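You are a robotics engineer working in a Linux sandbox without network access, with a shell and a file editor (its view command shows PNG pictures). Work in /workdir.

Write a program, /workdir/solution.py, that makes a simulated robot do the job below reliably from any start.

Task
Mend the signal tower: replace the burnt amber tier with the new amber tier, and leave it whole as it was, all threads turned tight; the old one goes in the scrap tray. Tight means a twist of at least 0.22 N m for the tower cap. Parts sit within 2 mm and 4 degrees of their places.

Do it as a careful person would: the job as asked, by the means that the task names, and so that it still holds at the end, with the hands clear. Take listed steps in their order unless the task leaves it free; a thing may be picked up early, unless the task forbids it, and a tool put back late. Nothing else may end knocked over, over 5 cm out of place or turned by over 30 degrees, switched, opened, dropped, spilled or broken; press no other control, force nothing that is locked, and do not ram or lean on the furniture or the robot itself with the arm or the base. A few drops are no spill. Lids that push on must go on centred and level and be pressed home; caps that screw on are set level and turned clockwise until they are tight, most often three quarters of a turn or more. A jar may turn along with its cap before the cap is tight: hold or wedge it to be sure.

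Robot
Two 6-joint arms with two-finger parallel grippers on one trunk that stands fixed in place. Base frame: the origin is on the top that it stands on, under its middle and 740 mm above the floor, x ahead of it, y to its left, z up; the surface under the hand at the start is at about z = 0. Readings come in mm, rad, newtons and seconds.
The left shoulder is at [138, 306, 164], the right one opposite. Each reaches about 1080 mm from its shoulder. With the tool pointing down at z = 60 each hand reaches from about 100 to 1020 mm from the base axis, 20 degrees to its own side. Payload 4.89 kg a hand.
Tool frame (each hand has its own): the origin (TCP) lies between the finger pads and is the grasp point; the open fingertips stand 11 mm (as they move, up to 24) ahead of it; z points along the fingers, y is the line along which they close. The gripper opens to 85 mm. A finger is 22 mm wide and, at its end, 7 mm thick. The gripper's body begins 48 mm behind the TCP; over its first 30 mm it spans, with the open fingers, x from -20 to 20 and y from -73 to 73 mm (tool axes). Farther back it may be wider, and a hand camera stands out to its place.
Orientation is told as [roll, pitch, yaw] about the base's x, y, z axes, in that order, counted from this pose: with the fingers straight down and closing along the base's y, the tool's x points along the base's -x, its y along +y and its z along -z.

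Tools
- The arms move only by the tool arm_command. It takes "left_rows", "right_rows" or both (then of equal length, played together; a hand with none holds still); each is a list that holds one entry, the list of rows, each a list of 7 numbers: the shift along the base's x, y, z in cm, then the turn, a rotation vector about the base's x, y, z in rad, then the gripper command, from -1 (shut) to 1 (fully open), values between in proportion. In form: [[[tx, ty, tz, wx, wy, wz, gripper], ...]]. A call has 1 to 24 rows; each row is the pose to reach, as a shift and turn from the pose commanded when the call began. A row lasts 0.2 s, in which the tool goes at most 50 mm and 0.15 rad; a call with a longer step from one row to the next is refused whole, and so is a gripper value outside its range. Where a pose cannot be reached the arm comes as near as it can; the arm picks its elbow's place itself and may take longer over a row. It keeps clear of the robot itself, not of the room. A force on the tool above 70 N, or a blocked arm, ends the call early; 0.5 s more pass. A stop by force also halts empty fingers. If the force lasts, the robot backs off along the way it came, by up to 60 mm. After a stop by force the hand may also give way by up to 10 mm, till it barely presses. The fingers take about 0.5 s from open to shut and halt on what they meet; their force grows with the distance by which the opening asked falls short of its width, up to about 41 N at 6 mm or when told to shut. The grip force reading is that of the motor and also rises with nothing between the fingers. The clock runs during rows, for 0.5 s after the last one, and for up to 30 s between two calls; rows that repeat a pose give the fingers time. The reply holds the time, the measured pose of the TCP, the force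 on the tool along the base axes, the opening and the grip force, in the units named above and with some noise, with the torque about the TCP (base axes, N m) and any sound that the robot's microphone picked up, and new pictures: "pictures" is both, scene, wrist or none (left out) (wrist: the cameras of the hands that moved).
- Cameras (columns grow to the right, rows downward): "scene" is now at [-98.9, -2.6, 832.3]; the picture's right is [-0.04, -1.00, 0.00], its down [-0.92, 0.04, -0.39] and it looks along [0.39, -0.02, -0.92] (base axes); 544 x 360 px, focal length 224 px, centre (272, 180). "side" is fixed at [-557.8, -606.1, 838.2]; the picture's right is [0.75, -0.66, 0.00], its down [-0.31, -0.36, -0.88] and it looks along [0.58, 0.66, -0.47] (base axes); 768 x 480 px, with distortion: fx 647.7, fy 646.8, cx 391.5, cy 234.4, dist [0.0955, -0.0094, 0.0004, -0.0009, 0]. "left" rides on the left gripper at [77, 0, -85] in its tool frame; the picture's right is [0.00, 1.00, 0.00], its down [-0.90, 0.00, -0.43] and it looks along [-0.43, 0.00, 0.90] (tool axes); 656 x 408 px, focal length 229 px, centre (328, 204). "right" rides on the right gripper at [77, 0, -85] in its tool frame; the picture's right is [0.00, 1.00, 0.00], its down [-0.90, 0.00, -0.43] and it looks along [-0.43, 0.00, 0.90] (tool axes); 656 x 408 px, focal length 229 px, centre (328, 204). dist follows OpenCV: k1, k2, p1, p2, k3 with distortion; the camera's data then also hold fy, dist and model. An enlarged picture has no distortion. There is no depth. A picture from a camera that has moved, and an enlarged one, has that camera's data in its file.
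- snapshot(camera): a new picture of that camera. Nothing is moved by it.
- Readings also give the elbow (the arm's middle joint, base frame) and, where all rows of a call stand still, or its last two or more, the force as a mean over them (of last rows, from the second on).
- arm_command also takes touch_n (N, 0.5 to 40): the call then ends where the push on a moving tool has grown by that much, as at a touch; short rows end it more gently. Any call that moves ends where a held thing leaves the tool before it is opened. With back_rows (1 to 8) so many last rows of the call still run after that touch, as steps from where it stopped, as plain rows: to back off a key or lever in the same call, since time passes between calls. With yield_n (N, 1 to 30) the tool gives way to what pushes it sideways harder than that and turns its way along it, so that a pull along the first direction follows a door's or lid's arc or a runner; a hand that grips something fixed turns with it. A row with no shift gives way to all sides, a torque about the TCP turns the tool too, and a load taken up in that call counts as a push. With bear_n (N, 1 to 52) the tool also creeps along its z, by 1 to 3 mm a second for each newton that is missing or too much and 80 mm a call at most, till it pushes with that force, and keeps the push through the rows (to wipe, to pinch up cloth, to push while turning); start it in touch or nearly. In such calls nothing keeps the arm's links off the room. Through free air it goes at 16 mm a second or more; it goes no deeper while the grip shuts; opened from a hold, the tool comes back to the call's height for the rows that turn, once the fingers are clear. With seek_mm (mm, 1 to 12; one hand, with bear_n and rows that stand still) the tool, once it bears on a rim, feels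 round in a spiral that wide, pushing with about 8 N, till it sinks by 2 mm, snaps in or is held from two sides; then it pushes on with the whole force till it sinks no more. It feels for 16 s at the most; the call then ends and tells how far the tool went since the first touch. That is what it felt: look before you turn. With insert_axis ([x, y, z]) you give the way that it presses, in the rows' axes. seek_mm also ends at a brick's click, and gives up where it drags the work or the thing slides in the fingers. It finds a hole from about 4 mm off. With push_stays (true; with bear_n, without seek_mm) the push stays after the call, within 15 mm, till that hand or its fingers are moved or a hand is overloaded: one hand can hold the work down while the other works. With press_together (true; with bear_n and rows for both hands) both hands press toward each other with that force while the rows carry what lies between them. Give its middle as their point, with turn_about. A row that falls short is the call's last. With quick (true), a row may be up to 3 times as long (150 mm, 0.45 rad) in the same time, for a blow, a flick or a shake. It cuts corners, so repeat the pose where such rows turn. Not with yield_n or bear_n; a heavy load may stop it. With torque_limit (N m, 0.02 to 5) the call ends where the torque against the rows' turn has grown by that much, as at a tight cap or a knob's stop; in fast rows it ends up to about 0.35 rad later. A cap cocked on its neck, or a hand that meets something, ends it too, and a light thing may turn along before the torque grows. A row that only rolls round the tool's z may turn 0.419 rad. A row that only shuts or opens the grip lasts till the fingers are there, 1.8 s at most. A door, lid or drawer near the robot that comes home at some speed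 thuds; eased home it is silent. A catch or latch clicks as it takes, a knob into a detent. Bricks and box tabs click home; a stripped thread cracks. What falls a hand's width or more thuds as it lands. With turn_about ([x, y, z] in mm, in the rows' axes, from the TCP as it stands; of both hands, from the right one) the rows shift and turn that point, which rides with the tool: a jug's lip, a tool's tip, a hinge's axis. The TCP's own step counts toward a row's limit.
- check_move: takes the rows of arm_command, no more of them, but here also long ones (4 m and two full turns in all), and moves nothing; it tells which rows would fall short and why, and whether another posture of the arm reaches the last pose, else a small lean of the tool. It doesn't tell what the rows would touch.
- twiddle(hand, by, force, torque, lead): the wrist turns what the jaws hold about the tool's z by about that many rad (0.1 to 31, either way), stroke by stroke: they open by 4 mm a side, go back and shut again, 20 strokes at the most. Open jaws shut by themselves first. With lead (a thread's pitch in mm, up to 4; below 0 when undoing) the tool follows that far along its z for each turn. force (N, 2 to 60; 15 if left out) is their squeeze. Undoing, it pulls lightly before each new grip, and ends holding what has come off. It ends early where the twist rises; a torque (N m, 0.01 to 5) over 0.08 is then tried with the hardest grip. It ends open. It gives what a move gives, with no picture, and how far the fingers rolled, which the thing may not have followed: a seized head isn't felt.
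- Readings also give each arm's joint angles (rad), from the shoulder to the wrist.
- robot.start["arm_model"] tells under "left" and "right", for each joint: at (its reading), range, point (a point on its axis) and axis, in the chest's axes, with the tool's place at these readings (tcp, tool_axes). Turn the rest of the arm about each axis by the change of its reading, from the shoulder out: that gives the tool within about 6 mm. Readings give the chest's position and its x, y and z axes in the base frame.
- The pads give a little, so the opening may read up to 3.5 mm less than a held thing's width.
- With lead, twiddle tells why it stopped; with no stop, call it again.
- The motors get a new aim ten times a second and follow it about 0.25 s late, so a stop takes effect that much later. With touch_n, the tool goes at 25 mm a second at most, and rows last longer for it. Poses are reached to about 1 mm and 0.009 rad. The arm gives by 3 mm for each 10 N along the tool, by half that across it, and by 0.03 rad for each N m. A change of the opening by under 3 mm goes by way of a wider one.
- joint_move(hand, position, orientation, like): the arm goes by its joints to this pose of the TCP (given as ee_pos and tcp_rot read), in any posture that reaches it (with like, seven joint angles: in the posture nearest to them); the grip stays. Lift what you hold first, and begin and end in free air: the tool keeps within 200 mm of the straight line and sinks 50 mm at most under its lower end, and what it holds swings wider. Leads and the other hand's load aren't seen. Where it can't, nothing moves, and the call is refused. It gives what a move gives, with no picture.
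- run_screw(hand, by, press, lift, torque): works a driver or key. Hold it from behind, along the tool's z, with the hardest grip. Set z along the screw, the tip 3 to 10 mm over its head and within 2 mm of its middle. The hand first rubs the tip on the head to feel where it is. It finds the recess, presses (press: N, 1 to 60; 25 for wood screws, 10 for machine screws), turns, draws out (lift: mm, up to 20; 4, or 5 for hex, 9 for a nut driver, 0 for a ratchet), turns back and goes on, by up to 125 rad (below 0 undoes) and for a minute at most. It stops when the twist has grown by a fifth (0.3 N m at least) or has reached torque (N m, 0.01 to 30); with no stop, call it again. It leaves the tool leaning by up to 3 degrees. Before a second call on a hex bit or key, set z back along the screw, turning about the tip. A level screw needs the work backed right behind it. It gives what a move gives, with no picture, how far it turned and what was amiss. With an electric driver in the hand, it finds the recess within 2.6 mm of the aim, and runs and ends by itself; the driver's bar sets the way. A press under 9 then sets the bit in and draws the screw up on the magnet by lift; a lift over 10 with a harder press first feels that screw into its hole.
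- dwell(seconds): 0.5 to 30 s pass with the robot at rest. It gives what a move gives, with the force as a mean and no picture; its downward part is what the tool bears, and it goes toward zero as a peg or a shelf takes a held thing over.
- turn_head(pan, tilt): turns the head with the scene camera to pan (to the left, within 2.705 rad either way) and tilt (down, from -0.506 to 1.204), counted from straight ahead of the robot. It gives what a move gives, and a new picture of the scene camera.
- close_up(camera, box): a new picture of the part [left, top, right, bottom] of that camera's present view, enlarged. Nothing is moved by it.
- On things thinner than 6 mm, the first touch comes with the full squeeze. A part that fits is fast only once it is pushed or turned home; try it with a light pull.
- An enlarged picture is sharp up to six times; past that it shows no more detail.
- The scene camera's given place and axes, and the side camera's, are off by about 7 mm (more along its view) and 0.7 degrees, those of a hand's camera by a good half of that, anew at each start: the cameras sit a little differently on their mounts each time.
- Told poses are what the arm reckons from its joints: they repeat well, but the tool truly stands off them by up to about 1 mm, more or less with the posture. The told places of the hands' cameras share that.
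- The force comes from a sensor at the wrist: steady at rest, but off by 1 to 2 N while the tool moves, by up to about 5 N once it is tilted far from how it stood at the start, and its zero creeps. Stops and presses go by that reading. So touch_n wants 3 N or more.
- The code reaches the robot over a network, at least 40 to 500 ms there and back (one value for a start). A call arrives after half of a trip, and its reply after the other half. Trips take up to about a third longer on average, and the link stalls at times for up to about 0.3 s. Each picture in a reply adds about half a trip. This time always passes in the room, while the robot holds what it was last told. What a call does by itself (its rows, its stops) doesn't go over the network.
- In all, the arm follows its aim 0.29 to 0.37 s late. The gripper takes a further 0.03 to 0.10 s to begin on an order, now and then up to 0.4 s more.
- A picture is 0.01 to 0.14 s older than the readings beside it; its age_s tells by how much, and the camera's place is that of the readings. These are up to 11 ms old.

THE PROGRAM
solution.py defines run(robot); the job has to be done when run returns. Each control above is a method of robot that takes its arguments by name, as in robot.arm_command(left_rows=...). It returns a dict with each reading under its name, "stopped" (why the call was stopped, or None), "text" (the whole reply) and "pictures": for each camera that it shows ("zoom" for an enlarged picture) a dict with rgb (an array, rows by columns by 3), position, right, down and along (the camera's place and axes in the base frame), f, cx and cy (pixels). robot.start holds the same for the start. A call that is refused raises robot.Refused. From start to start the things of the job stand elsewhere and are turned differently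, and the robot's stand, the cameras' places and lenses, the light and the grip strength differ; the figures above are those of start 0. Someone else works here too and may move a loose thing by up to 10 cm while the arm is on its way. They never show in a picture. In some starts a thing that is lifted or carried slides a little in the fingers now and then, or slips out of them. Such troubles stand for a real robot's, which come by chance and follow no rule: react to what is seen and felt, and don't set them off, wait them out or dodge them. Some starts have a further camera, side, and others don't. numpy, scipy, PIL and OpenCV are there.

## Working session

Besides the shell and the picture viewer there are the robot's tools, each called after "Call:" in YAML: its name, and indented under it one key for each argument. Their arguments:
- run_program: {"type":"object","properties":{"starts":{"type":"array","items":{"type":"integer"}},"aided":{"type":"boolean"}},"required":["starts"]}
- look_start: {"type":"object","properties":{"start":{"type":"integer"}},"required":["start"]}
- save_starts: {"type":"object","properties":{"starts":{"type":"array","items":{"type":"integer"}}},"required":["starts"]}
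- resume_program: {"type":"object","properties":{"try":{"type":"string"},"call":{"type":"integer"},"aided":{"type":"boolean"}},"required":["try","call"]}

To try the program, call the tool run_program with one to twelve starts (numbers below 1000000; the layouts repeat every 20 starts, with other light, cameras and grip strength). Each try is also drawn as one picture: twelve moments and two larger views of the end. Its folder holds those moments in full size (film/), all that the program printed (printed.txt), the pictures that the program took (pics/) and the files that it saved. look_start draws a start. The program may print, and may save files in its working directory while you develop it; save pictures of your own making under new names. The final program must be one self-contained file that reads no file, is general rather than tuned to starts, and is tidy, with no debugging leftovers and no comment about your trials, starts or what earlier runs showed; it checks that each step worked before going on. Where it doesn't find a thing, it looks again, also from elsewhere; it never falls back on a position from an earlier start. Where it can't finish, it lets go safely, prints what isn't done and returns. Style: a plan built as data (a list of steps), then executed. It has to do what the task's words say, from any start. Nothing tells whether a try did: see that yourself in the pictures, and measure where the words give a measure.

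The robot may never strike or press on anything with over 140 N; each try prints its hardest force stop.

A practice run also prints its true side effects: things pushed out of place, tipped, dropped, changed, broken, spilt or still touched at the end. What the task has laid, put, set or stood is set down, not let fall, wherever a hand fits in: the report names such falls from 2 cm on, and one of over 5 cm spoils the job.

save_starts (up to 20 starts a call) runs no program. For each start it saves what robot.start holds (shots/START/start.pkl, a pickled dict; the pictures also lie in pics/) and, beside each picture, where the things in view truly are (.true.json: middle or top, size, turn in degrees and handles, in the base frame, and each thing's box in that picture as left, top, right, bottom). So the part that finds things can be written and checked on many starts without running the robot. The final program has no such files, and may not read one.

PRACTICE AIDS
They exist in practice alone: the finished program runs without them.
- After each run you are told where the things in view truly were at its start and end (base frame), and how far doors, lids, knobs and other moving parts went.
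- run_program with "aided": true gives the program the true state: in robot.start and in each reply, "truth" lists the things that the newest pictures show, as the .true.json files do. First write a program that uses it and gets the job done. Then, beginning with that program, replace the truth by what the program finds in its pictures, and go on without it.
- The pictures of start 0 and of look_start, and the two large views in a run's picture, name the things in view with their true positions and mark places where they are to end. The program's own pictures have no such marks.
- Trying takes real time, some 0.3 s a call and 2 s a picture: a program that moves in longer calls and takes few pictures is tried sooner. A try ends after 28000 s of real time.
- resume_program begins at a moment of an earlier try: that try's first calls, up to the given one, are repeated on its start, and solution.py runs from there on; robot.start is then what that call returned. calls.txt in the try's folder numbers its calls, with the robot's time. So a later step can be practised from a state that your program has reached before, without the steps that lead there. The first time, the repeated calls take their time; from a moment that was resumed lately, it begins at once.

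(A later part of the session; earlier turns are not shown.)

```bash
cd /workdir && sed -n 1,520p core.py
```

```text
"""Mend the signal tower: swap the burnt amber tier for the new one.

The tiers are stacked on a fixed rod and held down by a cap that screws onto its tip.
The right arm does the work, guided by its hand camera; the left arm only makes room.
Lengths are in mm and angles in rad, in the base frame.
"""
from dataclasses import dataclass, field

import cv2
import numpy as np
from scipy.spatial.transform import Rotation

PLAN = [
    ("make_room",),
    ("survey",),
    ("measure_tower",),
    ("find", "new tier"),
    ("transfer", "cap", "lay_aside"),
    ("transfer", "red tier", "lay_aside"),
    ("transfer", "burnt tier", "scrap"),
    ("transfer", "new tier", "stack"),
    ("transfer", "red tier", "stack"),
    ("transfer", "cap", "screw_on"),
    ("inspect",),
]

UP = np.array([0.0, 0.0, 1.0])
AHEAD = np.array([300.0, 0.0])
ALL_YAWS = np.arange(0, 2 * np.pi, np.pi / 12)

# The tower and the tray.
ROD_RADIUS, ROD_TOP = 4.0, 156.0
FLANGE_RADIUS, FLANGE_TOP = 42.0, 6.0
GREEN_TOP = 76.0
PITCH = 1.0
THREAD_LENGTH = 3.0
TWIST = 0.33
TRAY_SIZE = np.array([150.0, 120.0])
TRAY_FLOOR = 4.0
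TRAY_RIM = 35.0
TRAY_WALL = 9.0
TALLEST = 270.0

# The hand.
FULL_GAP = 85.0
OPEN_GAP = 72.0
FINGER_REACH = 20.0
FINGER_WIDTH = 22.0
PALM = 48.0
WRIST_OFFSET = 133.0
WRIST_RANGE = 2.85
LEANS = (0.96, 0.96 - np.pi / 2)
CRUISE = 218.0
HIGH = 380.0

ATTEMPTS = 8


class Trouble(Exception):
    """Something went other than planned; the step may be tried again."""


class Unfinished(Exception):
    """The job cannot be carried on."""


@dataclass(frozen=True)
class Shape:
    """A round part. A profile lists (radius, height over the part's middle)."""
    height: float
    radius: float
    profile: tuple
    grip_height: float


TIER = Shape(42.0, 24.8, ((23.9, -15.0), (24.8, -14.7), (24.8, 20.5), (23.6, 21.0)), 24.0)
CAP = Shape(16.0, 24.85, ((24.5, -8.0), (24.85, 4.6), (21.6, 8.0)), 14.5)
RECESS_MOUTH = ((18.25, 19.8),)
RECESS_FLOOR = ((18.9, 13.8),)
SPIGOT = ((18.2, -15.0), (18.2, -20.0), (17.5, -21.0))


@dataclass
class Part:
    """A part, the height of its middle in the tower, and what is known of where it is.

    Its place is "tower", "perched" (askew on the tower), "table" (or tray), "hand" or "lost".
    """
    name: str
    shape: Shape
    colour: str
    seat: float
    place: str = "tower"
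    burnt: bool = False
    centre: np.ndarray = None
    axis: np.ndarray = field(default_factory=UP.copy)


@dataclass
class Match:
    """A part's pose as fitted to a picture, and how well the areas agree.

    Edges are the border points that fit; support is their length, in turns round the part.
    """
    centre: np.ndarray
    axis: np.ndarray
    overlap: float
    edges: np.ndarray
    support: float


@dataclass
class Tray:
    centre: np.ndarray
    heading: float

    def distance(self, xy):
        """How far points lie outside the rim; negative inside it."""
        local = (np.asarray(xy) - self.centre) @ turn(self.heading)[:2, :2]
        return (np.abs(local) - TRAY_SIZE / 2).max(-1)


def orientation(yaw, lean):
    return Rotation.from_euler("xyz", [0.0, lean, yaw])


def turn(yaw, lean=0.0):
    return orientation(yaw, lean).as_matrix()


def heading_of(vector):
    return float(np.arctan2(vector[1], vector[0]))


def nearest_angle(angle, to):
    return to + (angle - to + np.pi) % (2 * np.pi) - np.pi


def at(xy, z):
    return np.array([xy[0], xy[1], z], float)


def apart(a, b):
    """The level distance between points."""
    return np.linalg.norm(np.asarray(a)[..., :2] - np.asarray(b)[..., :2], axis=-1)


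def circle(count):
    angles = np.linspace(0, 2 * np.pi, count, endpoint=False)
    return np.stack([np.cos(angles), np.sin(angles)], 1)


def disc(radius):
    size = 2 * max(1, int(radius)) + 1
    return cv2.getStructuringElement(cv2.MORPH_ELLIPSE, (size, size))


# ---------------------------------------------------------------- pictures

class Picture:
    """A picture with its camera. Colours are judged against the table's wood."""

    def __init__(self, data, wood=None, mount_error=np.zeros(6), slack=3.0):
        self.rgb = np.asarray(data["rgb"])
        self.slack = slack
        self.hidden = np.zeros(self.rgb.shape[:2], bool)
        self.f = data["f"]
        self.middle = np.array([data["cx"], data["cy"]]) - 0.5
        self.told_origin = np.array(data["position"], float)
        self.told_axes = Rotation.from_matrix(np.array([data["right"], data["down"], data["along"]]).T).as_matrix()
        self.correct(mount_error)
        self.smooth = cv2.GaussianBlur(self.rgb.astype(np.float32), (0, 0), 0.8)
        red, green, blue = np.moveaxis(np.log(self.smooth + 10), 2, 0)
        tones = np.dstack([red - green, green - blue, self.smooth.mean(2)])
        self.wood = self.find_wood(tones, wood)
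        self.masks = self.classify(tones[..., 0] - self.wood[0], tones[..., 1] - self.wood[1], tones[..., 2] / self.wood[2])

    def correct(self, mount_error):
        self.origin = self.told_origin + self.told_axes @ mount_error[:3]
        self.axes = self.told_axes @ Rotation.from_rotvec(mount_error[3:]).as_matrix()

    def find_wood(self, tones, guess):
        if guess is None:
            ahead = np.mgrid[100:600:10, -400:400:10, 0:1].reshape(3, -1).T
            samples = self.sample(tones, ahead)
            warmth = samples[:, 0] + samples[:, 1]
            samples = samples[(warmth > 0.25) & (warmth < 0.8) & (samples[:, 2] > 50)]
            guess = np.median(samples, 0) if len(samples) else np.array([0.12, 0.28, 130.0])
        samples = tones[::3, ::3].reshape(-1, 3)
        samples = samples[(np.abs(samples[:, :2] - guess[:2]).max(1) < 0.07) & (samples[:, 2] > 0.6 * guess[2])]
        return np.median(samples, 0) if len(samples) > 300 else guess

    @staticmethod
    def classify(redness, yellowness, light):
        warmth = redness + yellowness
        amber = (warmth > 0.27) & (yellowness > 0.7 * redness) & (redness > 0.06 + 0.08 * yellowness)
        red = (redness > 0.3) & (yellowness <= 0.7 * redness)
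        green = (redness < -0.35) & (yellowness > -0.15)
        table = (np.abs(redness) < 0.1) & (np.abs(warmth) < 0.15) & (light > 0.45)
        black = (light < 0.52) & ~(amber | red | green | table)
        return {"amber": amber, "red": red, "green": green, "table": table, "black": black, "dusky": black & (light > 0.44)}

    def depth(self, points):
        return (points - self.origin) @ self.axes[:, 2]

    def project(self, points):
        local = (points - self.origin) @ self.axes
        return local[..., :2] / np.maximum(local[..., 2:], 1.0) * self.f + self.middle

    def ground(self, pixels, z):
        """The points at height z that are seen at these pixels."""
        slopes = (np.asarray(pixels, float) - self.middle) / self.f
        rays = slopes @ self.axes[:, :2].T + self.axes[:, 2]
        return self.origin + rays * (z - self.origin[2]) / np.minimum(rays[..., 2:], -1e-3)

    def sample(self, image, points):
        """The image's values where these points appear; 0 outside the picture."""
        column, row = np.moveaxis(np.round(self.project(points)).astype(int), -1, 0)
        inside = (column >= 0) & (column < image.shape[1]) & (row >= 0) & (row < image.shape[0])
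        values = image[row * inside, column * inside]
        values[~inside] = 0
        return values

    def scale(self, point):
        """Pixels per mm at a point."""
        return self.f / max(self.depth(point), 1.0)

    def plane(self, z):
        """For every pixel, the place that it shows at height z."""
        return self.ground(np.moveaxis(np.indices(self.hidden.shape)[::-1], 0, -1), z)[..., :2]

    def hide(self, xy, radius, top):
        """Leaves out of account where an upright cylinder appears, give or take the slack."""
        foot = self.plane(0.0)
        rise = self.plane(top + self.slack) - foot
        share = np.clip(((xy - foot) * rise).sum(-1) / ((rise ** 2).sum(-1) + 1e-9), 0, 1)
        self.hidden |= apart(foot + share[..., None] * rise, xy) < radius + self.slack

    def region(self, colour):
        """The area of a colour, with narrow streaks of glare closed."""
        return cv2.morphologyEx(self.masks[colour].astype(np.uint8), cv2.MORPH_CLOSE, disc(3)) & ~self.hidden

    def edges(self, colour):
        """Points on the border of a colour's area, each moved to where the picture changes fastest."""
        region = self.region(colour)
        borders = [b[::2, 0] for b in cv2.findContours(region, cv2.RETR_LIST, cv2.CHAIN_APPROX_NONE)[0] if len(b) > 50]
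        points = np.vstack(borders + [np.zeros((0, 2), int)])
        points = points[((points > 4) & (points < np.array(region.shape[::-1]) - 5)).all(1)]
        points = points[cv2.dilate(self.hidden.astype(np.uint8), disc(3))[points[:, 1], points[:, 0]] == 0]
        if not len(points):
            return points.astype(float)
        soft = cv2.GaussianBlur(region.astype(np.float32), (0, 0), 2)
        normals = -np.dstack([cv2.Sobel(soft, -1, 1, 0), cv2.Sobel(soft, -1, 0, 1)])[points[:, 1], points[:, 0]]
        normals /= np.linalg.norm(normals, axis=1, keepdims=True) + 1e-9
        steps = np.arange(-3.0, 4.1, 0.5)
        lines = (points[:, None] + steps[:, None] * normals[:, None]).astype(np.float32)
        change = np.linalg.norm(np.diff(cv2.remap(self.smooth, lines, None, cv2.INTER_LINEAR), axis=1), axis=2)
        weight = np.maximum(change - 0.6 * change.max(1, keepdims=True), 0) + 1e-9
        return points + (weight @ (steps[1:] - 0.25) / weight.sum(1))[:, None] * normals


# ---------------------------------------------------------------- fitting parts to pictures

AROUND = circle(72)
BEARINGS = circle(240)


def frame_about(axis):
    """Two directions square to an axis, as rows."""
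    first = np.cross(axis, UP if abs(axis[2]) < 0.7 else [0.0, 1.0, 0.0])
    first /= np.linalg.norm(first)
    return np.array([first, np.cross(axis, first)])


def outlines(picture, shape, centre, axis):
    """The pixels that span a part's body, and the sets whose common area is the black seen within it."""
    ring = AROUND @ frame_about(axis)

    def span(profile):
        return picture.project(np.vstack([centre + z * axis + r * ring for r, z in profile]))

    facing = (picture.origin - centre) @ axis
    if shape is TIER and facing > TIER.height / 2:
        return span(shape.profile), [span(RECESS_MOUTH), span(RECESS_FLOOR)], []
    if shape is TIER and facing < SPIGOT[0][1]:
        return span(shape.profile), [span(SPIGOT)], [span(SPIGOT)]
    return span(shape.profile), [], [span(SPIGOT)] if shape is TIER else []


def edge_gaps(picture, shape, centre, axis, points):
    """The signed distance in pixels from points to the border of the part's coloured area."""
    body, within, _ = outlines(picture, shape, centre, axis)
    reach = points @ BEARINGS.T

    def outside(pixels):
        return (reach - (pixels @ BEARINGS.T).max(0)).max(1)

    if not within:
        return outside(body)
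    return np.maximum(outside(body), -np.max([outside(pixels) for pixels in within], 0))


def draw(picture, shape, centre, axis):
    """Masks of the part's coloured area and of its whole area."""
    def fill(pixels):
        hull = cv2.convexHull(np.round(np.clip(pixels, -4000, 4000)).astype(np.int32))
        return cv2.fillConvexPoly(np.zeros(picture.rgb.shape[:2], np.uint8), hull, 1)

    body, within, beside = outlines(picture, shape, centre, axis)
    body = fill(body)
    coloured = body & ~np.min([fill(pixels) for pixels in within], 0) if within else body
    return coloured, np.max([body] + [fill(pixels) for pixels in beside], 0)


def solve(residuals, spread, tolerances):
    """Robust Gauss-Newton from zero. Spread is each unknown's likely size; those of 0 stay fixed."""
    basis = np.diag(np.asarray(spread, float))[np.asarray(spread) > 0]
    x = np.zeros(len(basis))
    for tolerance in tolerances:
        gaps = residuals(x @ basis)
        slopes = np.array([(residuals((x + step) @ basis) - gaps) / 0.005 for step in 0.005 * np.eye(len(x))])
        weighted = slopes * 0.1 / (tolerance * (1 + (gaps / tolerance) ** 2)) ** 2
        x -= np.linalg.solve(weighted @ slopes.T + np.eye(len(x)), weighted @ gaps + x)
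    return x @ basis


def slide_onto(picture, part, centre, axis, reach):
    """Shifts a guess level, by up to reach, to where the part's area best covers its colour."""
    shrink = 3
    scale = picture.scale(centre)
    coloured, whole = draw(picture, part.shape, centre, axis)
    pattern = 2.0 * coloured - cv2.dilate(whole, disc(4 * scale))
    seen = picture.region(part.colour) - 0.5 * ~picture.hidden
    pattern, seen = (cv2.resize(image.astype(np.float32), None, fx=1 / shrink, fy=1 / shrink, interpolation=cv2.INTER_AREA)
                     for image in (pattern, seen))
    pad = int(reach * scale / shrink) + 1
    score = cv2.matchTemplate(np.pad(seen, pad, constant_values=-0.2), pattern, cv2.TM_CCORR)
    shift = (np.array(cv2.minMaxLoc(score)[3]) - pad) * shrink
    return picture.ground(picture.project(centre) + shift, centre[2])


def fit_part(picture, part, centre, axis, reach, spread, frame=np.eye(3)):
    """Fits a part to a picture. Spread gives the likely shifts along and turns about the frame's axes."""
    shape = part.shape
    start = slide_onto(picture, part, centre, axis, reach)
    points = picture.edges(part.colour)
    points = points[np.abs(edge_gaps(picture, shape, start, axis, points)) < 8 * picture.scale(start)]

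    def pose(x):
        return start + frame @ x[:3], Rotation.from_rotvec(frame @ x[3:]).apply(axis)

    def gaps(x):
        return edge_gaps(picture, shape, *pose(x), points)

    x = solve(gaps, spread, (10, 8, 6, 4, 3, 2, 2, 1.5, 1.5, 1.5))
    coloured, whole = draw(picture, shape, *pose(x))
    near = cv2.dilate(whole, disc(7 * picture.scale(start)))
    seen = picture.region(part.colour) & near
    agreeing, either = coloured & seen, coloured | seen
    if shape is TIER:
        black = picture.masks["black"]
        agreeing, either = agreeing | (whole & ~coloured & black), either | whole | (near & black)
    shown = ~picture.hidden
    edges = points[np.abs(gaps(x)) < 2]
    border = 2 * np.pi * shape.radius * picture.scale(pose(x)[0]) * max(whole[shown].sum() / max(whole.sum(), 1), 0.5)
    return Match(*pose(x), agreeing[shown].sum() / max(either[shown].sum(), 1), edges, 2 * len(edges) / border)


def resting_height(shape, axis):
    """How high a part's middle is over what it rests on."""
    return shape.height / 2 * abs(axis[2]) + shape.radius * np.linalg.norm(axis[:2])


def shows_hole(picture, match):
    """Whether the cap's upper face has the threaded hole."""
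    face = match.centre + UP * CAP.height / 2
    grey = picture.smooth.mean(2)
    hole, rest = (np.mean([picture.sample(grey, face + r * AROUND @ frame_about(UP)) for r in radii])
                  for radii in ((0.5, 1.0, 2.0), (9.0, 11.0, 13.0)))
    return hole < 0.65 * rest


def shows_burns(picture, match):
    """Whether the side of a tier has dark patches."""
    normals = AROUND @ frame_about(match.axis)
    view = picture.origin - match.centre
    view -= (view @ match.axis) * match.axis
    normals = normals[normals @ view > TIER.radius + 0.3 * np.linalg.norm(view)]
    if not len(normals):
        return False
    wall = np.vstack([match.centre + TIER.radius * normals + z * match.axis for z in range(-7, 16, 2)])
    light = picture.sample(picture.smooth[..., 0], wall)
    return np.mean(light < 0.55 * np.percentile(light, 75)) > 0.05


# The ways a loose part may rest: the axes to start from, how far they may turn, and a handicap.
POSTURES = (([UP, -UP], (0, 0, 0), 0.0),
            ([at(heading, 0) for heading in circle(10)], (0, 0, 0.4), 0.0),
            ([at(0.8 * heading, z) for heading in circle(6) for z in (0.6, -0.6)], (0.3, 0.3, 0.3), 0.05))


def recognise(picture, part, foot, possible):
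    """The pose of a loose part near a point on the table, whichever way it rests, or None."""
    best, merit = None, 0.7
    for axes, turns, handicap in POSTURES:
        if merit > 0.93 - handicap:
            break
        for axis in axes:
            match = fit_part(picture, part, foot + resting_height(part.shape, axis) * UP, axis, 45, (5, 5, 1.5, *turns))
            if match.overlap - handicap > merit and match.support > 0.4 and possible(part, match):
                best, merit = match, match.overlap - handicap
    if best is None or part.colour == "amber" and shows_burns(picture, best) != part.burnt:
        return None
    if part.shape is CAP and abs(best.axis[2]) > 0.99:
        best.axis = -UP if shows_hole(picture, best) else UP
    return best


# ---------------------------------------------------------------- finding things in wide pictures

def blobs(picture, mask, z):
    """The rectangles round a mask's whole patches, laid on height z, each with the share of table round it."""
    for border in cv2.findContours(mask.astype(np.uint8), cv2.RETR_LIST, cv2.CHAIN_APPROX_NONE)[0]:
        whole = border.min() > 0 and (border < np.array(mask.shape[::-1]) - 1).all()
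        if whole and len(border) > 12 and cv2.contourArea(border, True) < 0:
            points = picture.ground(border[:, 0], z)
            middle, size, degrees = cv2.minAreaRect(points[:, :2].astype(np.float32))
            outward = points - at(middle, z)
            outward /= np.linalg.norm(outward, axis=1, keepdims=True) + 1e-9
            table = picture.sample(picture.masks["table"] | picture.hidden, points + 20 * outward).mean()
            yield np.array(middle), np.array(size), np.radians(degrees), table


def spot_parts(picture, part, tray):
    """Places on the table or in the tray where a loose part of this colour seems to lie."""
    mask = picture.masks[part.colour] & ~picture.hidden
    return [middle for middle, size, _, table in blobs(picture, mask, part.shape.height / 2)
            if 26 < size.max() < 110 and size.min() > 9 and (table > 0.3 or tray.distance(middle) < 0)]


def spot_tray(picture):
    mask = ~(picture.masks["table"] | picture.masks["amber"] | picture.masks["red"])
    mask = cv2.morphologyEx(mask.astype(np.uint8), cv2.MORPH_OPEN, disc(1))
    for middle, size, heading, table in blobs(picture, mask, TRAY_RIM):
        excess = np.sort(size)[::-1] - TRAY_SIZE
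        if table > 0.6 and excess.min() > -15 and excess.max() < 35:
            return Tray(middle, heading + (np.pi / 2 if size[1] > size[0] else 0))
    return None


def spot_tower(picture):
    """The place on the table over which green, red and black are stacked as in the tower, or None."""
    feet = np.mgrid[0:700:4, -500:600:4, 0:1].reshape(3, -1).T.astype(float)
    toward = at(picture.origin, 0) - feet
    toward /= np.linalg.norm(toward, axis=1, keepdims=True) + 1e-9
    sideways = np.cross(toward, UP)

    def share(colour, *offsets):
        soft = cv2.GaussianBlur(picture.masks[colour].astype(np.float32), (0, 0), 1)
        return np.mean([picture.sample(soft, feet + offset) for offset in offsets], 0)

    def band(z):
        return [22 * toward + side * sideways + z * UP for side in (-10, 0, 10)]

    score = (share("green", *band(58)) * share("red", *band(130)) * share("black", 164 * UP, 32 * toward)
             * share("table", 65 * toward, 65 * sideways, -65 * sideways))
    return feet[score.argmax(), :2] if score.max() > 0.15 else None


# ---------------------------------------------------------------- room on the table

class TableMap:
    """Where the table is bare or holds only things whose places are kept track of."""
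    CELL = 5.0
    CORNER = np.array([-200.0, -900.0])

    def __init__(self):
        self.cells = np.moveaxis(np.mgrid[0:230, 0:380], 0, -1) * self.CELL + self.CORNER
        self.bare = np.zeros(self.cells.shape[:2], bool)
        self.distances = np.zeros(self.bare.shape)

    def mark(self, bare):
        self.bare |= bare
        cleaned = cv2.morphologyEx(self.bare.astype(np.uint8), cv2.MORPH_CLOSE, disc(2))
        free, taken = (cv2.distanceTransform(mask, cv2.DIST_L2, 5) for mask in (cleaned, 1 - cleaned))
        self.distances = (free - taken) * self.CELL

    def add(self, picture):
        seen = picture.sample(picture.masks["table"], np.dstack([self.cells, np.zeros(self.bare.shape)]))
        self.mark(cv2.morphologyEx(seen.astype(np.uint8), cv2.MORPH_OPEN, disc(2)) > 0)

    def room(self, xy):
        """The distance to the nearest place that is not known to be bare; negative within such a place."""
        index = np.round((np.asarray(xy)[..., :2] - self.CORNER) / self.CELL).astype(int)
        index = np.clip(index, 0, np.array(self.bare.shape) - 1)
        return self.distances[index[..., 0], index[..., 1]]


def underside(x_from, x_to, y_from, y_to, z):
    """Points on a level rectangle and on its mirror image in y."""
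    xs, ys = (np.linspace(a, b, int((b - a) / 10) + 2) for a, b in ((x_from, x_to), (y_from, y_to)))
    return [(x, side * y, z) for x in xs for y in ys for side in (-1, 1)]


# The fingertips, the knuckles, the gripper's body, the wrist and the camera, from the TCP of a hand pointing down.
HAND_POINTS = np.array(underside(-11, 11, 25, 47, -FINGER_REACH) + underside(-14, 14, 40, 62, 15)
                       + underside(-20, 20, 0, 74, 40) + underside(-42, 42, 0, 42, 80) + underside(-105, -42, 0, 26, 72))


class Bench:
    """What is known of the things on the table, and of the room that they leave for the arm."""

    def __init__(self, base):
        self.base = base
        self.parts = {part.name: part for part in (
            Part("cap", CAP, "black", 156.0),
            Part("red tier", TIER, "red", 127.0),
            Part("burnt tier", TIER, "amber", 91.0, burnt=True),
            Part("new tier", TIER, "amber", 91.0, place="lost"))}
        self.subject = None
```

```bash
cd /workdir && sed -n 520,960p core.py
```

```text
        self.subject = None
        self.tower = None
        self.tray = None
        self.map = TableMap()

    def bystanders(self):
        """The loose parts other than the one that is being dealt with."""
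        return [part for part in self.parts.values() if part.place == "table" and part is not self.subject]

    def column(self):
        """The tower as it stands now: the radius and top of its flange, its stack and its rod."""
        tops = [part.seat + part.shape.height / 2 for part in self.parts.values() if part.place == "tower"]
        return [(FLANGE_RADIUS, FLANGE_TOP), (CAP.radius, max(tops, default=GREEN_TOP)), (ROD_RADIUS, ROD_TOP)]

    def floor(self, xy):
        return TRAY_FLOOR if self.tray.distance(xy[:2]) < 0 else 0.0

    def note(self, part, centre, axis=UP):
        """Records where a loose part lies."""
        part.place, part.centre, part.axis = "table", centre, axis
        self.map.mark(apart(self.map.cells, centre) < part.shape.radius + 18)

    def possible(self, part, match):
        """Whether a loose part could lie like this without reaching into the tower."""
        rim = match.centre + part.shape.radius * AROUND @ frame_about(match.axis)
        return min(apart(point, self.tower).min() for point in (rim, match.centre)) > CAP.radius - 5

    def hide_known(self, picture):
        """Hides in a picture the tower, the other loose parts and the dark areas of the tray."""
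        for radius, top in self.column():
            picture.hide(self.tower, radius, top)
        for part in self.bystanders():
            picture.hide(part.centre[:2], part.shape.radius, 2 * part.centre[2])
        rim, floor = (self.tray.distance(picture.plane(z)) for z in (TRAY_RIM, TRAY_FLOOR))
        tray = np.minimum(rim, floor + TRAY_WALL) < picture.slack + 3
        walls = np.maximum(rim, floor) > -2 * TRAY_WALL - picture.slack
        picture.hidden |= tray & (picture.masks["dusky"] | walls & picture.masks["black"])

    def candidates(self, picture, part):
        """Places within reach where a part seems to lie, the likeliest first."""
        self.hide_known(picture)
        places = [xy for xy in spot_parts(picture, part, self.tray) if self.map.room(xy) > -45 and 200 < apart(xy, self.base) < 950]
        return sorted(places, key=lambda xy: apart(xy, self.tower if part.centre is None else part.centre))

    def room(self, xy, z):
        """The distance from points to the nearest thing; whatever is not kept track of counts as tall."""
        solids = [(self.map.room(xy), TALLEST), (np.abs(self.tray.distance(xy) + TRAY_WALL / 2) - TRAY_WALL / 2, TRAY_RIM)]
        solids += [(apart(xy, self.tower) - radius, top) for radius, top in self.column()]
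        solids += [(apart(xy, part.centre) - part.shape.radius, 2 * part.centre[2]) for part in self.bystanders()]
        return np.min([np.maximum(level, z - top) for level, top in solids], 0)

    def room_below(self, xy):
        """The level distance to anything at all."""
        return np.minimum(self.room(xy, -100.0), self.tray.distance(xy))

    def room_above(self, xy):
        """The level distance to anything tall."""
        return np.minimum(self.map.room(xy), apart(xy, self.tower) - CAP.radius)

    def clearance(self, place, yaw, lean):
        """The room round the open hand at a pose."""
        points = place + HAND_POINTS @ turn(yaw, lean).T
        return self.room(points[:, :2], points[:, 2]).min()

    def tightest(self, stops):
        """The least room along a path."""
        return min(self.map.room(np.linspace(a, b, 40)).min() for a, b in zip(stops, stops[1:]))

    def free_spot(self, shunned):
        """A bare place near the tower with room for the hand, away from the shunned places."""
        cells = self.map.cells.reshape(-1, 2)
        reach = apart(cells, self.base)
        cells = cells[(reach > 330) & (reach < 680) & (cells[:, 0] > 200)]
        room = np.min([self.room_below(cells) - 85, self.room_above(cells) - 110]
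                      + [apart(cells, place) - 80 for place in shunned], 0)
        return cells[np.argmax(10 * np.minimum(room, 0) - apart(cells, self.tower))]

    def leaning_cost(self, xy, yaw):
        """How much is in the way of a hand that leans both ways along a heading."""
        def lane(back, ahead):
            points = np.mgrid[back:ahead + 1:35, -80:81:40].reshape(2, -1).T @ turn(yaw)[:2, :2].T
            return np.asarray(xy)[..., None, :] + points

        return (3 * np.maximum(15 - self.room_below(lane(-150, 130)), 0).sum(-1)
                + np.maximum(20 - self.room_above(lane(-200, 290)), 0).sum(-1))

    def leaning_spots(self):
        """Places and headings at which the hand has room to lean, with their costs, the best first."""
        cells = self.map.cells[::6, ::6].reshape(-1, 2)
        cells = cells[(self.room_below(cells) > 60) & (apart(cells, self.base) > 460)]
        spots = []
        for yaw in ALL_YAWS:
            wrists = apart(cells + 225 * turn(yaw)[:2, 0], self.base)
            places = cells[(wrists < 770) & (wrists > apart(cells, self.base))]
            costs = np.max([self.leaning_cost(places + shift, yaw + swing) for shift, swing in
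                            (((25, 0), 0.1), ((-25, 0), -0.1), ((0, 25), 0.1), ((0, -25), -0.1))], 0)
            spots += [(place, yaw, cost) for place, cost in zip(places, costs)]
        return sorted(spots, key=lambda spot: spot[2] + 0.2 * apart(spot[0], self.tower))


# ---------------------------------------------------------------- the hand

class Hand:
    """One arm. Its pose is the TCP's place, a yaw about the vertical and a lean about the jaws' line."""

    def __init__(self, robot, side):
        self.robot = robot
        self.side = side
        self.base = np.array(robot.start["arm_model"][side]["point"][0][:2])
        self.gap = FULL_GAP
        self.holding = 0.0
        self.update(robot.start)
        self.aim, self.aim_turn = self.position, self.rotation

    def update(self, reply):
        self.reply = reply
        self.position = np.array(self.read("ee_pos"), float)
        self.rotation = Rotation.from_euler("xyz", self.read("tcp_rot"))
        joints = self.read("joint angles")
        self.lean = self.read("tcp_rot")[1]
        self.yaw = nearest_angle(self.read("tcp_rot")[2], joints[0] - joints[-1] if self.side == "right" else 0.0)

    def read(self, name):
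        return self.reply[f"{self.side}_{name}"]

    def natural_yaw(self, xy):
        """The yaw at a place with the last joint in the middle of its range."""
        return heading_of(xy[:2] - self.base) - np.arcsin(min(1.0, WRIST_OFFSET / apart(xy, self.base)))

    def reachable_yaw(self, xy, yaw):
        natural = self.natural_yaw(xy)
        return float(np.clip(nearest_angle(yaw, natural), natural - WRIST_RANGE, natural + WRIST_RANGE))

    def rows(self, poses):
        """The rows that lead through (place, yaw, lean) poses."""
        return [[*((place - self.aim) / 10).tolist(), *(orientation(yaw, lean) * self.aim_turn.inv()).as_rotvec().tolist()]
                for place, yaw, lean in poses]

    def order(self, rows):
        return {f"{self.side}_rows": [[[*row, 2 * self.gap / FULL_GAP - 1] for row in rows]]}

    def can_reach(self, *poses):
        """Whether the arm could go to the first of some poses from above, and on through the others."""
        place, yaw, lean = poses[0]
        over = at(place, max(place[2], CRUISE))
        path = [(at(self.aim, max(self.aim[2], over[2])), (self.yaw + yaw) / 2, 0.0), (over, yaw, 0.0), (over, yaw, lean), *poses]
        return "fall short" not in self.robot.check_move(**self.order(self.rows(path)))["text"]

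    def play(self, poses, **options):
        """Goes through poses, one a row. Tells whether one of the options stopped it."""
        for first in range(0, len(poses), 23):
            chunk = poses[first:first + 23]
            self.update(self.robot.arm_command(**self.order(self.rows(chunk + chunk[-1:])), **options))
            place, rotation = chunk[-1][0], orientation(*chunk[-1][1:])
            stopped = self.reply["stopped"]
            if stopped or np.linalg.norm(self.position - place) > 4 or (self.rotation * rotation.inv()).magnitude() > 0.04:
                self.aim, self.aim_turn = self.position, self.rotation
                self.check_hold()
                if stopped and options:
                    return True
                raise Trouble(stopped or "the arm could not reach its aim")
            # The reading is noisy, so the record of the commanded pose follows it only in part.
            self.aim = 0.7 * place + 0.3 * self.position
            self.aim_turn = Rotation.concatenate([rotation, self.rotation]).mean([0.7, 0.3])
            self.check_hold()
        return False

    def check_hold(self):
        if self.holding and (self.read("finger_gap") < 0.75 * self.holding or "left the" in (self.reply["stopped"] or "")):
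            self.holding = 0.0
            raise Trouble("the part slipped out of the fingers")

    def move(self, place, yaw=None, lean=None, step=40.0, touch=None):
        """Moves in a straight line, by step mm a row. With touch (N), tells whether it ended on one."""
        start = np.r_[self.aim, self.yaw, self.lean]
        change = np.r_[place, self.yaw if yaw is None else yaw, self.lean if lean is None else lean] - start
        count = int(np.ceil(max(np.linalg.norm(change[:3]) / step, np.linalg.norm(change[3:]) / 0.12, 1)))
        states = [start + change * k / count for k in range(1, count + 1)]
        return self.play([(state[:3], state[3], state[4]) for state in states], **({"touch_n": touch} if touch else {}))

    def stand(self, rows, **options):
        self.update(self.robot.arm_command(**self.order([[0.0] * 6] * rows), **options))

    def open(self, gap=OPEN_GAP):
        """Opens the fingers; a held part is first eased off, so that it is not flicked away."""
        if self.holding:
            self.gap, self.holding = min(self.holding + 6, gap), 0.0
            self.stand(2)
        if gap != self.gap:
            self.gap = gap
            self.stand(2)

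    def close_on(self, width=None):
        """Shuts the fingers on a part of a known width, or of any."""
        self.gap = 0.0
        self.stand(3)
        gap = self.read("finger_gap")
        if gap < 10 or width and abs(gap - width) > 5:
            self.open(FULL_GAP)
            raise Trouble("the fingers did not close on the part")
        self.holding = width or gap

    def seek(self):
        """Bears down gently and feels round for the way in."""
        self.stand(4, bear_n=8, seek_mm=4)
        self.aim, self.aim_turn = self.position, self.rotation
        self.check_hold()

    def twiddle(self, by, **options):
        """Turns what lies between the fingers along its thread until the robot stops. Returns the reason, if any."""
        for _ in range(3):
            self.update(self.robot.twiddle(hand=self.side, by=by, force=35, lead=float(np.copysign(PITCH, by)), **options))
            self.aim, self.aim_turn = self.position, self.rotation
            self.gap = 0.0 if self.read("finger_force") > 5 else min(self.read("finger_gap"), FULL_GAP)
            reason = self.reply["text"].partition("stopped:")[2]
            if reason:
                break
        return reason


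# ---------------------------------------------------------------- the job

class Job:
    """The plan's steps and the skills that they are made of."""

    def __init__(self, robot):
        self.robot = robot
        self.hand = Hand(robot, "right")
        self.left = Hand(robot, "left")
        self.bench = Bench(self.hand.base)
        self.first = Picture(robot.start["pictures"]["right"])
        self.mount = (self.hand.rotation.inv().apply(self.first.origin - self.hand.position),
                      self.hand.rotation.inv().as_matrix() @ self.first.axes)
        self.mount_error = np.zeros(6)
        self.wood = None
        # The held part, with its middle and axis in the hand's frame.
        self.held, self.offset, self.held_axis = None, np.zeros(3), UP
        # The poses tried since a part was last taken up or set down.
        self.tried = []

    # ---- looking

    def look(self):
        """A wide picture from the hand."""
        picture = Picture(self.robot.snapshot(camera="right")["pictures"]["right"], self.wood, self.mount_error)
        self.bench.map.add(picture)
        return picture

    def look_from_head(self):
        picture = Picture(self.robot.turn_head(pan=0.05, tilt=1.15)["pictures"]["scene"], slack=30.0)
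        self.bench.map.add(picture)
        return picture

    def look_closely(self, point, size):
        """An enlarged picture from the hand that is size mm high at a point."""
        rotation = self.hand.rotation.as_matrix()
        local = (point - self.hand.position - rotation @ self.mount[0]) @ rotation @ self.mount[1]
        limits = np.array(self.first.rgb.shape[1::-1])
        box = limits * np.clip(size * self.first.f / local[2] / limits[1], 1 / 6, 1)
        corner = np.clip(local[:2] / local[2] * self.first.f + self.first.middle - box / 2, 0, limits - box)
        reply = self.robot.close_up(camera="right", box=[int(v) for v in (*corner, *(corner + box))])
        return Picture(reply["pictures"]["zoom"], self.wood, self.mount_error)

    def look_around(self):
        """Wide pictures of the table from one place after another."""
        middle = AHEAD if self.bench.tower is None else self.bench.tower
        for shift, yaw in (((0, 0), 0.0), ((0, -120), 3.0), ((-50, 130), 1.6), (None, None), ((150, -200), 0.0),
                           ((150, 100), 0.0), ((300, -330), -1.2)):
            if shift is None:
                yield self.look_from_head()
                continue
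            pose = (at(middle + shift, HIGH), self.hand.reachable_yaw(middle + shift, yaw), 0.0)
            if self.hand.can_reach(pose):
                self.travel(*pose)
                yield self.look()

    def calibrate(self):
        """Looks at the cap from several sides: that gives both the rod's place and the error of the camera's mount."""
        bench, cap = self.bench, self.bench.parts["cap"]

        def view(size, reach):
            picture = self.look_closely(at(bench.tower, cap.seat), size)
            return picture, fit_part(picture, cap, at(bench.tower, cap.seat), UP, reach, (4, 4, 4, 0, 0, 0))

        def gaps(x):
            for picture, _ in views:
                picture.correct(x[:6])
            return np.concatenate([edge_gaps(picture, CAP, at(bench.tower + x[6:], cap.seat), UP, match.edges)
                                   for picture, match in views])

        self.travel(at(bench.tower, 300), 0.0)
        views = [view(160, 40)]
        if views[0][1].support < 0.5:
            return False
        bench.tower = views[0][1].centre[:2]
        for swing in (-2, 0, 2):
            self.hand.move(at(bench.tower, 205), self.hand.natural_yaw(bench.tower) + swing, 0.0)
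            views.append(view(100, 14))
        views = [(picture, match) for picture, match in views if match.support > 0.5]
        x = solve(gaps, (3, 3, 3, 0.006, 0.006, 0.006, 6, 6), (100, 50, 20, 8, 4, 2, 2, 2))
        if len(views) < 3 or np.median(np.abs(gaps(x))) > 1.2:
            return False
        self.mount_error, bench.tower = x[:6], bench.tower + x[6:]
        cap.centre = at(bench.tower, cap.seat)
        return True

    def on_tower(self, part):
        """The pose of a part that is topmost on the tower, or None. The cap may also lie askew there."""
        seat = at(self.bench.tower, part.seat)
        self.travel(at(seat, max(part.seat + 60, 190)), self.clear_view())
        picture = self.look_closely(seat + 10 * UP, 95)
        match = fit_part(picture, part, seat, UP, 8, (1, 1, 5, 0.03, 0.03, 0))
        if part.shape is CAP and match.overlap < 0.93:
            askew = fit_part(picture, part, seat + 6 * UP, UP, 25, (6, 6, 3, 0.2, 0.2, 0))
            if askew.overlap > 0.75 and askew.support > max(match.support + 0.1, 0.5):
                return askew
        return match if match.overlap > 0.55 and match.support > 0.55 and apart(match.centre, seat) < 4 else None

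    def is_seated(self, part):
        match = self.on_tower(part)
        return (match is not None and apart(match.centre, self.bench.tower) < 4 and match.axis[2] > np.cos(0.06)
                and abs(match.centre[2] - part.seat) < (2 if part.shape is CAP else 3))

    def viewpoint(self, xy):
        """A pose over a place from which the hand sees it against the table and could go on down."""
        outward = heading_of(xy - self.bench.tower)
        if apart(xy, self.bench.tower) < 80:
            return self.choose([(at(xy, 185), outward + side * np.pi / 2, 0.0, 0.0) for side in (-1, 1)])
        levels = ((100, 0), (185, 45), (HIGH, 150))
        return self.choose([(at(xy, z), yaw, 0.0, cost) for z, cost in levels for yaw in ALL_YAWS], drop=60)

    def sight(self, part, xy):
        """Hovers over a loose part until it lies still beneath the hand. Tells whether it is there."""
        bench = self.bench
        known = part.axis if part.place == "table" else np.zeros(3)
        part.place, pose = "lost", None
        for _ in range(5):
            if pose is None or apart(xy, pose[0]) > 20:
                pose = self.viewpoint(xy)
            self.travel(at(xy, pose[0][2]), pose[1])
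            picture = self.look_closely(at(xy, 25), 130)
            bench.hide_known(picture)
            match = recognise(picture, part, at(xy, bench.floor(xy)), bench.possible)
            if match is None:
                return False
            if apart(match.centre, xy) < (12 if abs(match.axis[2]) > 0.99 else 4):
                # A cap on its edge looks much the same from both faces, so there the way it was put down counts.
                mirrored = part.shape is CAP and known[:2] @ match.axis[:2] < -0.8
                bench.note(part, match.centre, -match.axis if mirrored else match.axis)
                return True
            xy = match.centre[:2]
        return False

    def locate(self, part):
        """Finds a part that is not in the hand: where it was last known, on the tower, or anywhere on the table."""
        self.hand.open()
        if part.place == "table":
            if self.sight(part, part.centre[:2]):
                return
        elif apart(part.centre, self.bench.tower) < 120:
            match = self.on_tower(part)
            if match is not None:
                part.centre, part.axis = match.centre, match.axis
                part.place = "tower" if apart(match.centre, self.bench.tower) < 4 and match.axis[2] > np.cos(0.12) else "perched"
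                return
        part.place = "lost"
        for picture in self.look_around():
            for xy in self.bench.candidates(picture, part)[:3]:
                if sum(apart(xy, place) < 25 for place, _, _ in self.tried) < 4 and self.sight(part, xy):
                    return
        raise Trouble(f"the {part.name} is nowhere to be seen")

    def measure_hold(self, part):
        """Measures how the held part sits between the fingers."""
        hand = self.hand
        guess = hand.position + hand.rotation.apply(self.offset)
        picture = self.look_closely(guess + UP * part.shape.height / 4, 85)
        match = max((fit_part(picture, part, guess + rise * UP, UP, 14, (5, 1, 5, 0, 0.1, 0), turn(hand.yaw))
                     for rise in (0, -6, 6, -12)), key=lambda match: len(match.edges))
        if match.overlap < 0.55 or match.support < 0.35:
            raise Trouble(f"the {part.name} does not sit properly between the fingers")
        self.offset, self.held_axis = hand.rotation.inv().apply([match.centre - hand.position, match.axis])

    # ---- choosing poses

    def choose(self, options, drop=0.0):
        """The best (place, yaw, lean, cost) option within reach: by the room drop mm below it, its cost and earlier tries."""
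        def merit(option):
            place, yaw, lean, cost = option
            room = self.bench.clearance(place - drop * UP, yaw, lean)
            repeats = sum(np.linalg.norm(place - tried[0]) < 20 and abs(yaw - tried[1]) < 0.6 and abs(lean - tried[2]) < 0.1
                          for tried in self.tried)
            return min(room, 25) + 3 * min(room, 5) - cost - abs(yaw) - 30 * repeats

        natural = self.hand.natural_yaw(options[0][0])
        options = [(place, nearest_angle(yaw, natural), lean, cost) for place, yaw, lean, cost in options]
        for *pose, _ in sorted((option for option in options if abs(option[1] - natural) <= WRIST_RANGE), key=merit)[:-61:-1]:
            if self.hand.can_reach(pose):
                self.tried.append(pose)
                return pose
        self.tried.append(options[0][:3])
        raise Trouble("the place is out of the arm's reach")

    def clear_view(self):
        """The yaw at which the hand's camera sees the top of the tower against bare table."""
        def room(yaw):
            return self.bench.room_below(self.bench.tower + np.outer(np.arange(100, 280, 20), turn(yaw)[:2, 0])).min()

        yaws = self.hand.natural_yaw(self.bench.tower) + np.linspace(-WRIST_RANGE, WRIST_RANGE, 39)
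        return max(yaws, key=lambda yaw: min(room(yaw), 40) - 10 * abs(yaw))

    def grip_pose(self, part):
        """The pose in which to grip a loose part as it lies. The hand leans only where it has no room otherwise."""
        slant = np.linalg.norm(part.axis[:2])
        if slant < 0.4:
            yaws = [(yaw, 5 * (abs(yaw - self.hand.yaw) > 0.3) + 60 * abs(turn(yaw)[:, 1] @ part.axis))
                    for yaw in (self.hand.yaw, *ALL_YAWS)]
        else:
            ways = np.arange(0, 2 * np.pi, np.pi / 2 if slant > 0.95 else np.pi)
            yaws = [(heading_of(part.axis) + way + skew, 40 * abs(skew)) for way in ways for skew in np.linspace(-0.3, 0.3, 5)]
        options = []
        for lean in (0.0, -0.25, 0.25, -0.5, 0.5):
            lowest = self.bench.floor(part.centre) + FINGER_REACH * np.cos(lean) + FINGER_WIDTH / 2 * abs(np.sin(lean)) + 3
            rise = max(part.shape.grip_height if slant < 0.4 else 8.0, (lowest - part.centre[2]) / np.cos(lean))
            options += [(part.centre + rise * turn(yaw, lean)[:, 2], yaw, lean, cost + (25 + 20 * abs(lean) if lean else 0))
                        for yaw, cost in yaws]
        pose = self.choose(options)
        if self.bench.clearance(*pose) < -8:
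            raise Trouble(f"there is no room for the fingers round the {part.name}")
        return pose

    def can_lean(self, xy, yaw):
        return self.hand.can_reach(*[(at(xy, z), yaw, lean) for z, lean in ((25, LEANS[0]), (55, 0.2), (25, LEANS[1]))])

    def leaning_spot(self):
        """The roomiest place and heading at which a part can be turned over, and its cost."""
        for xy, yaw, cost in self.bench.leaning_spots()[:120:3]:
            if self.can_lean(xy, self.hand.reachable_yaw(xy, yaw)):
                return xy, yaw, cost
        raise Unfinished("there is no room to turn a part over")
```

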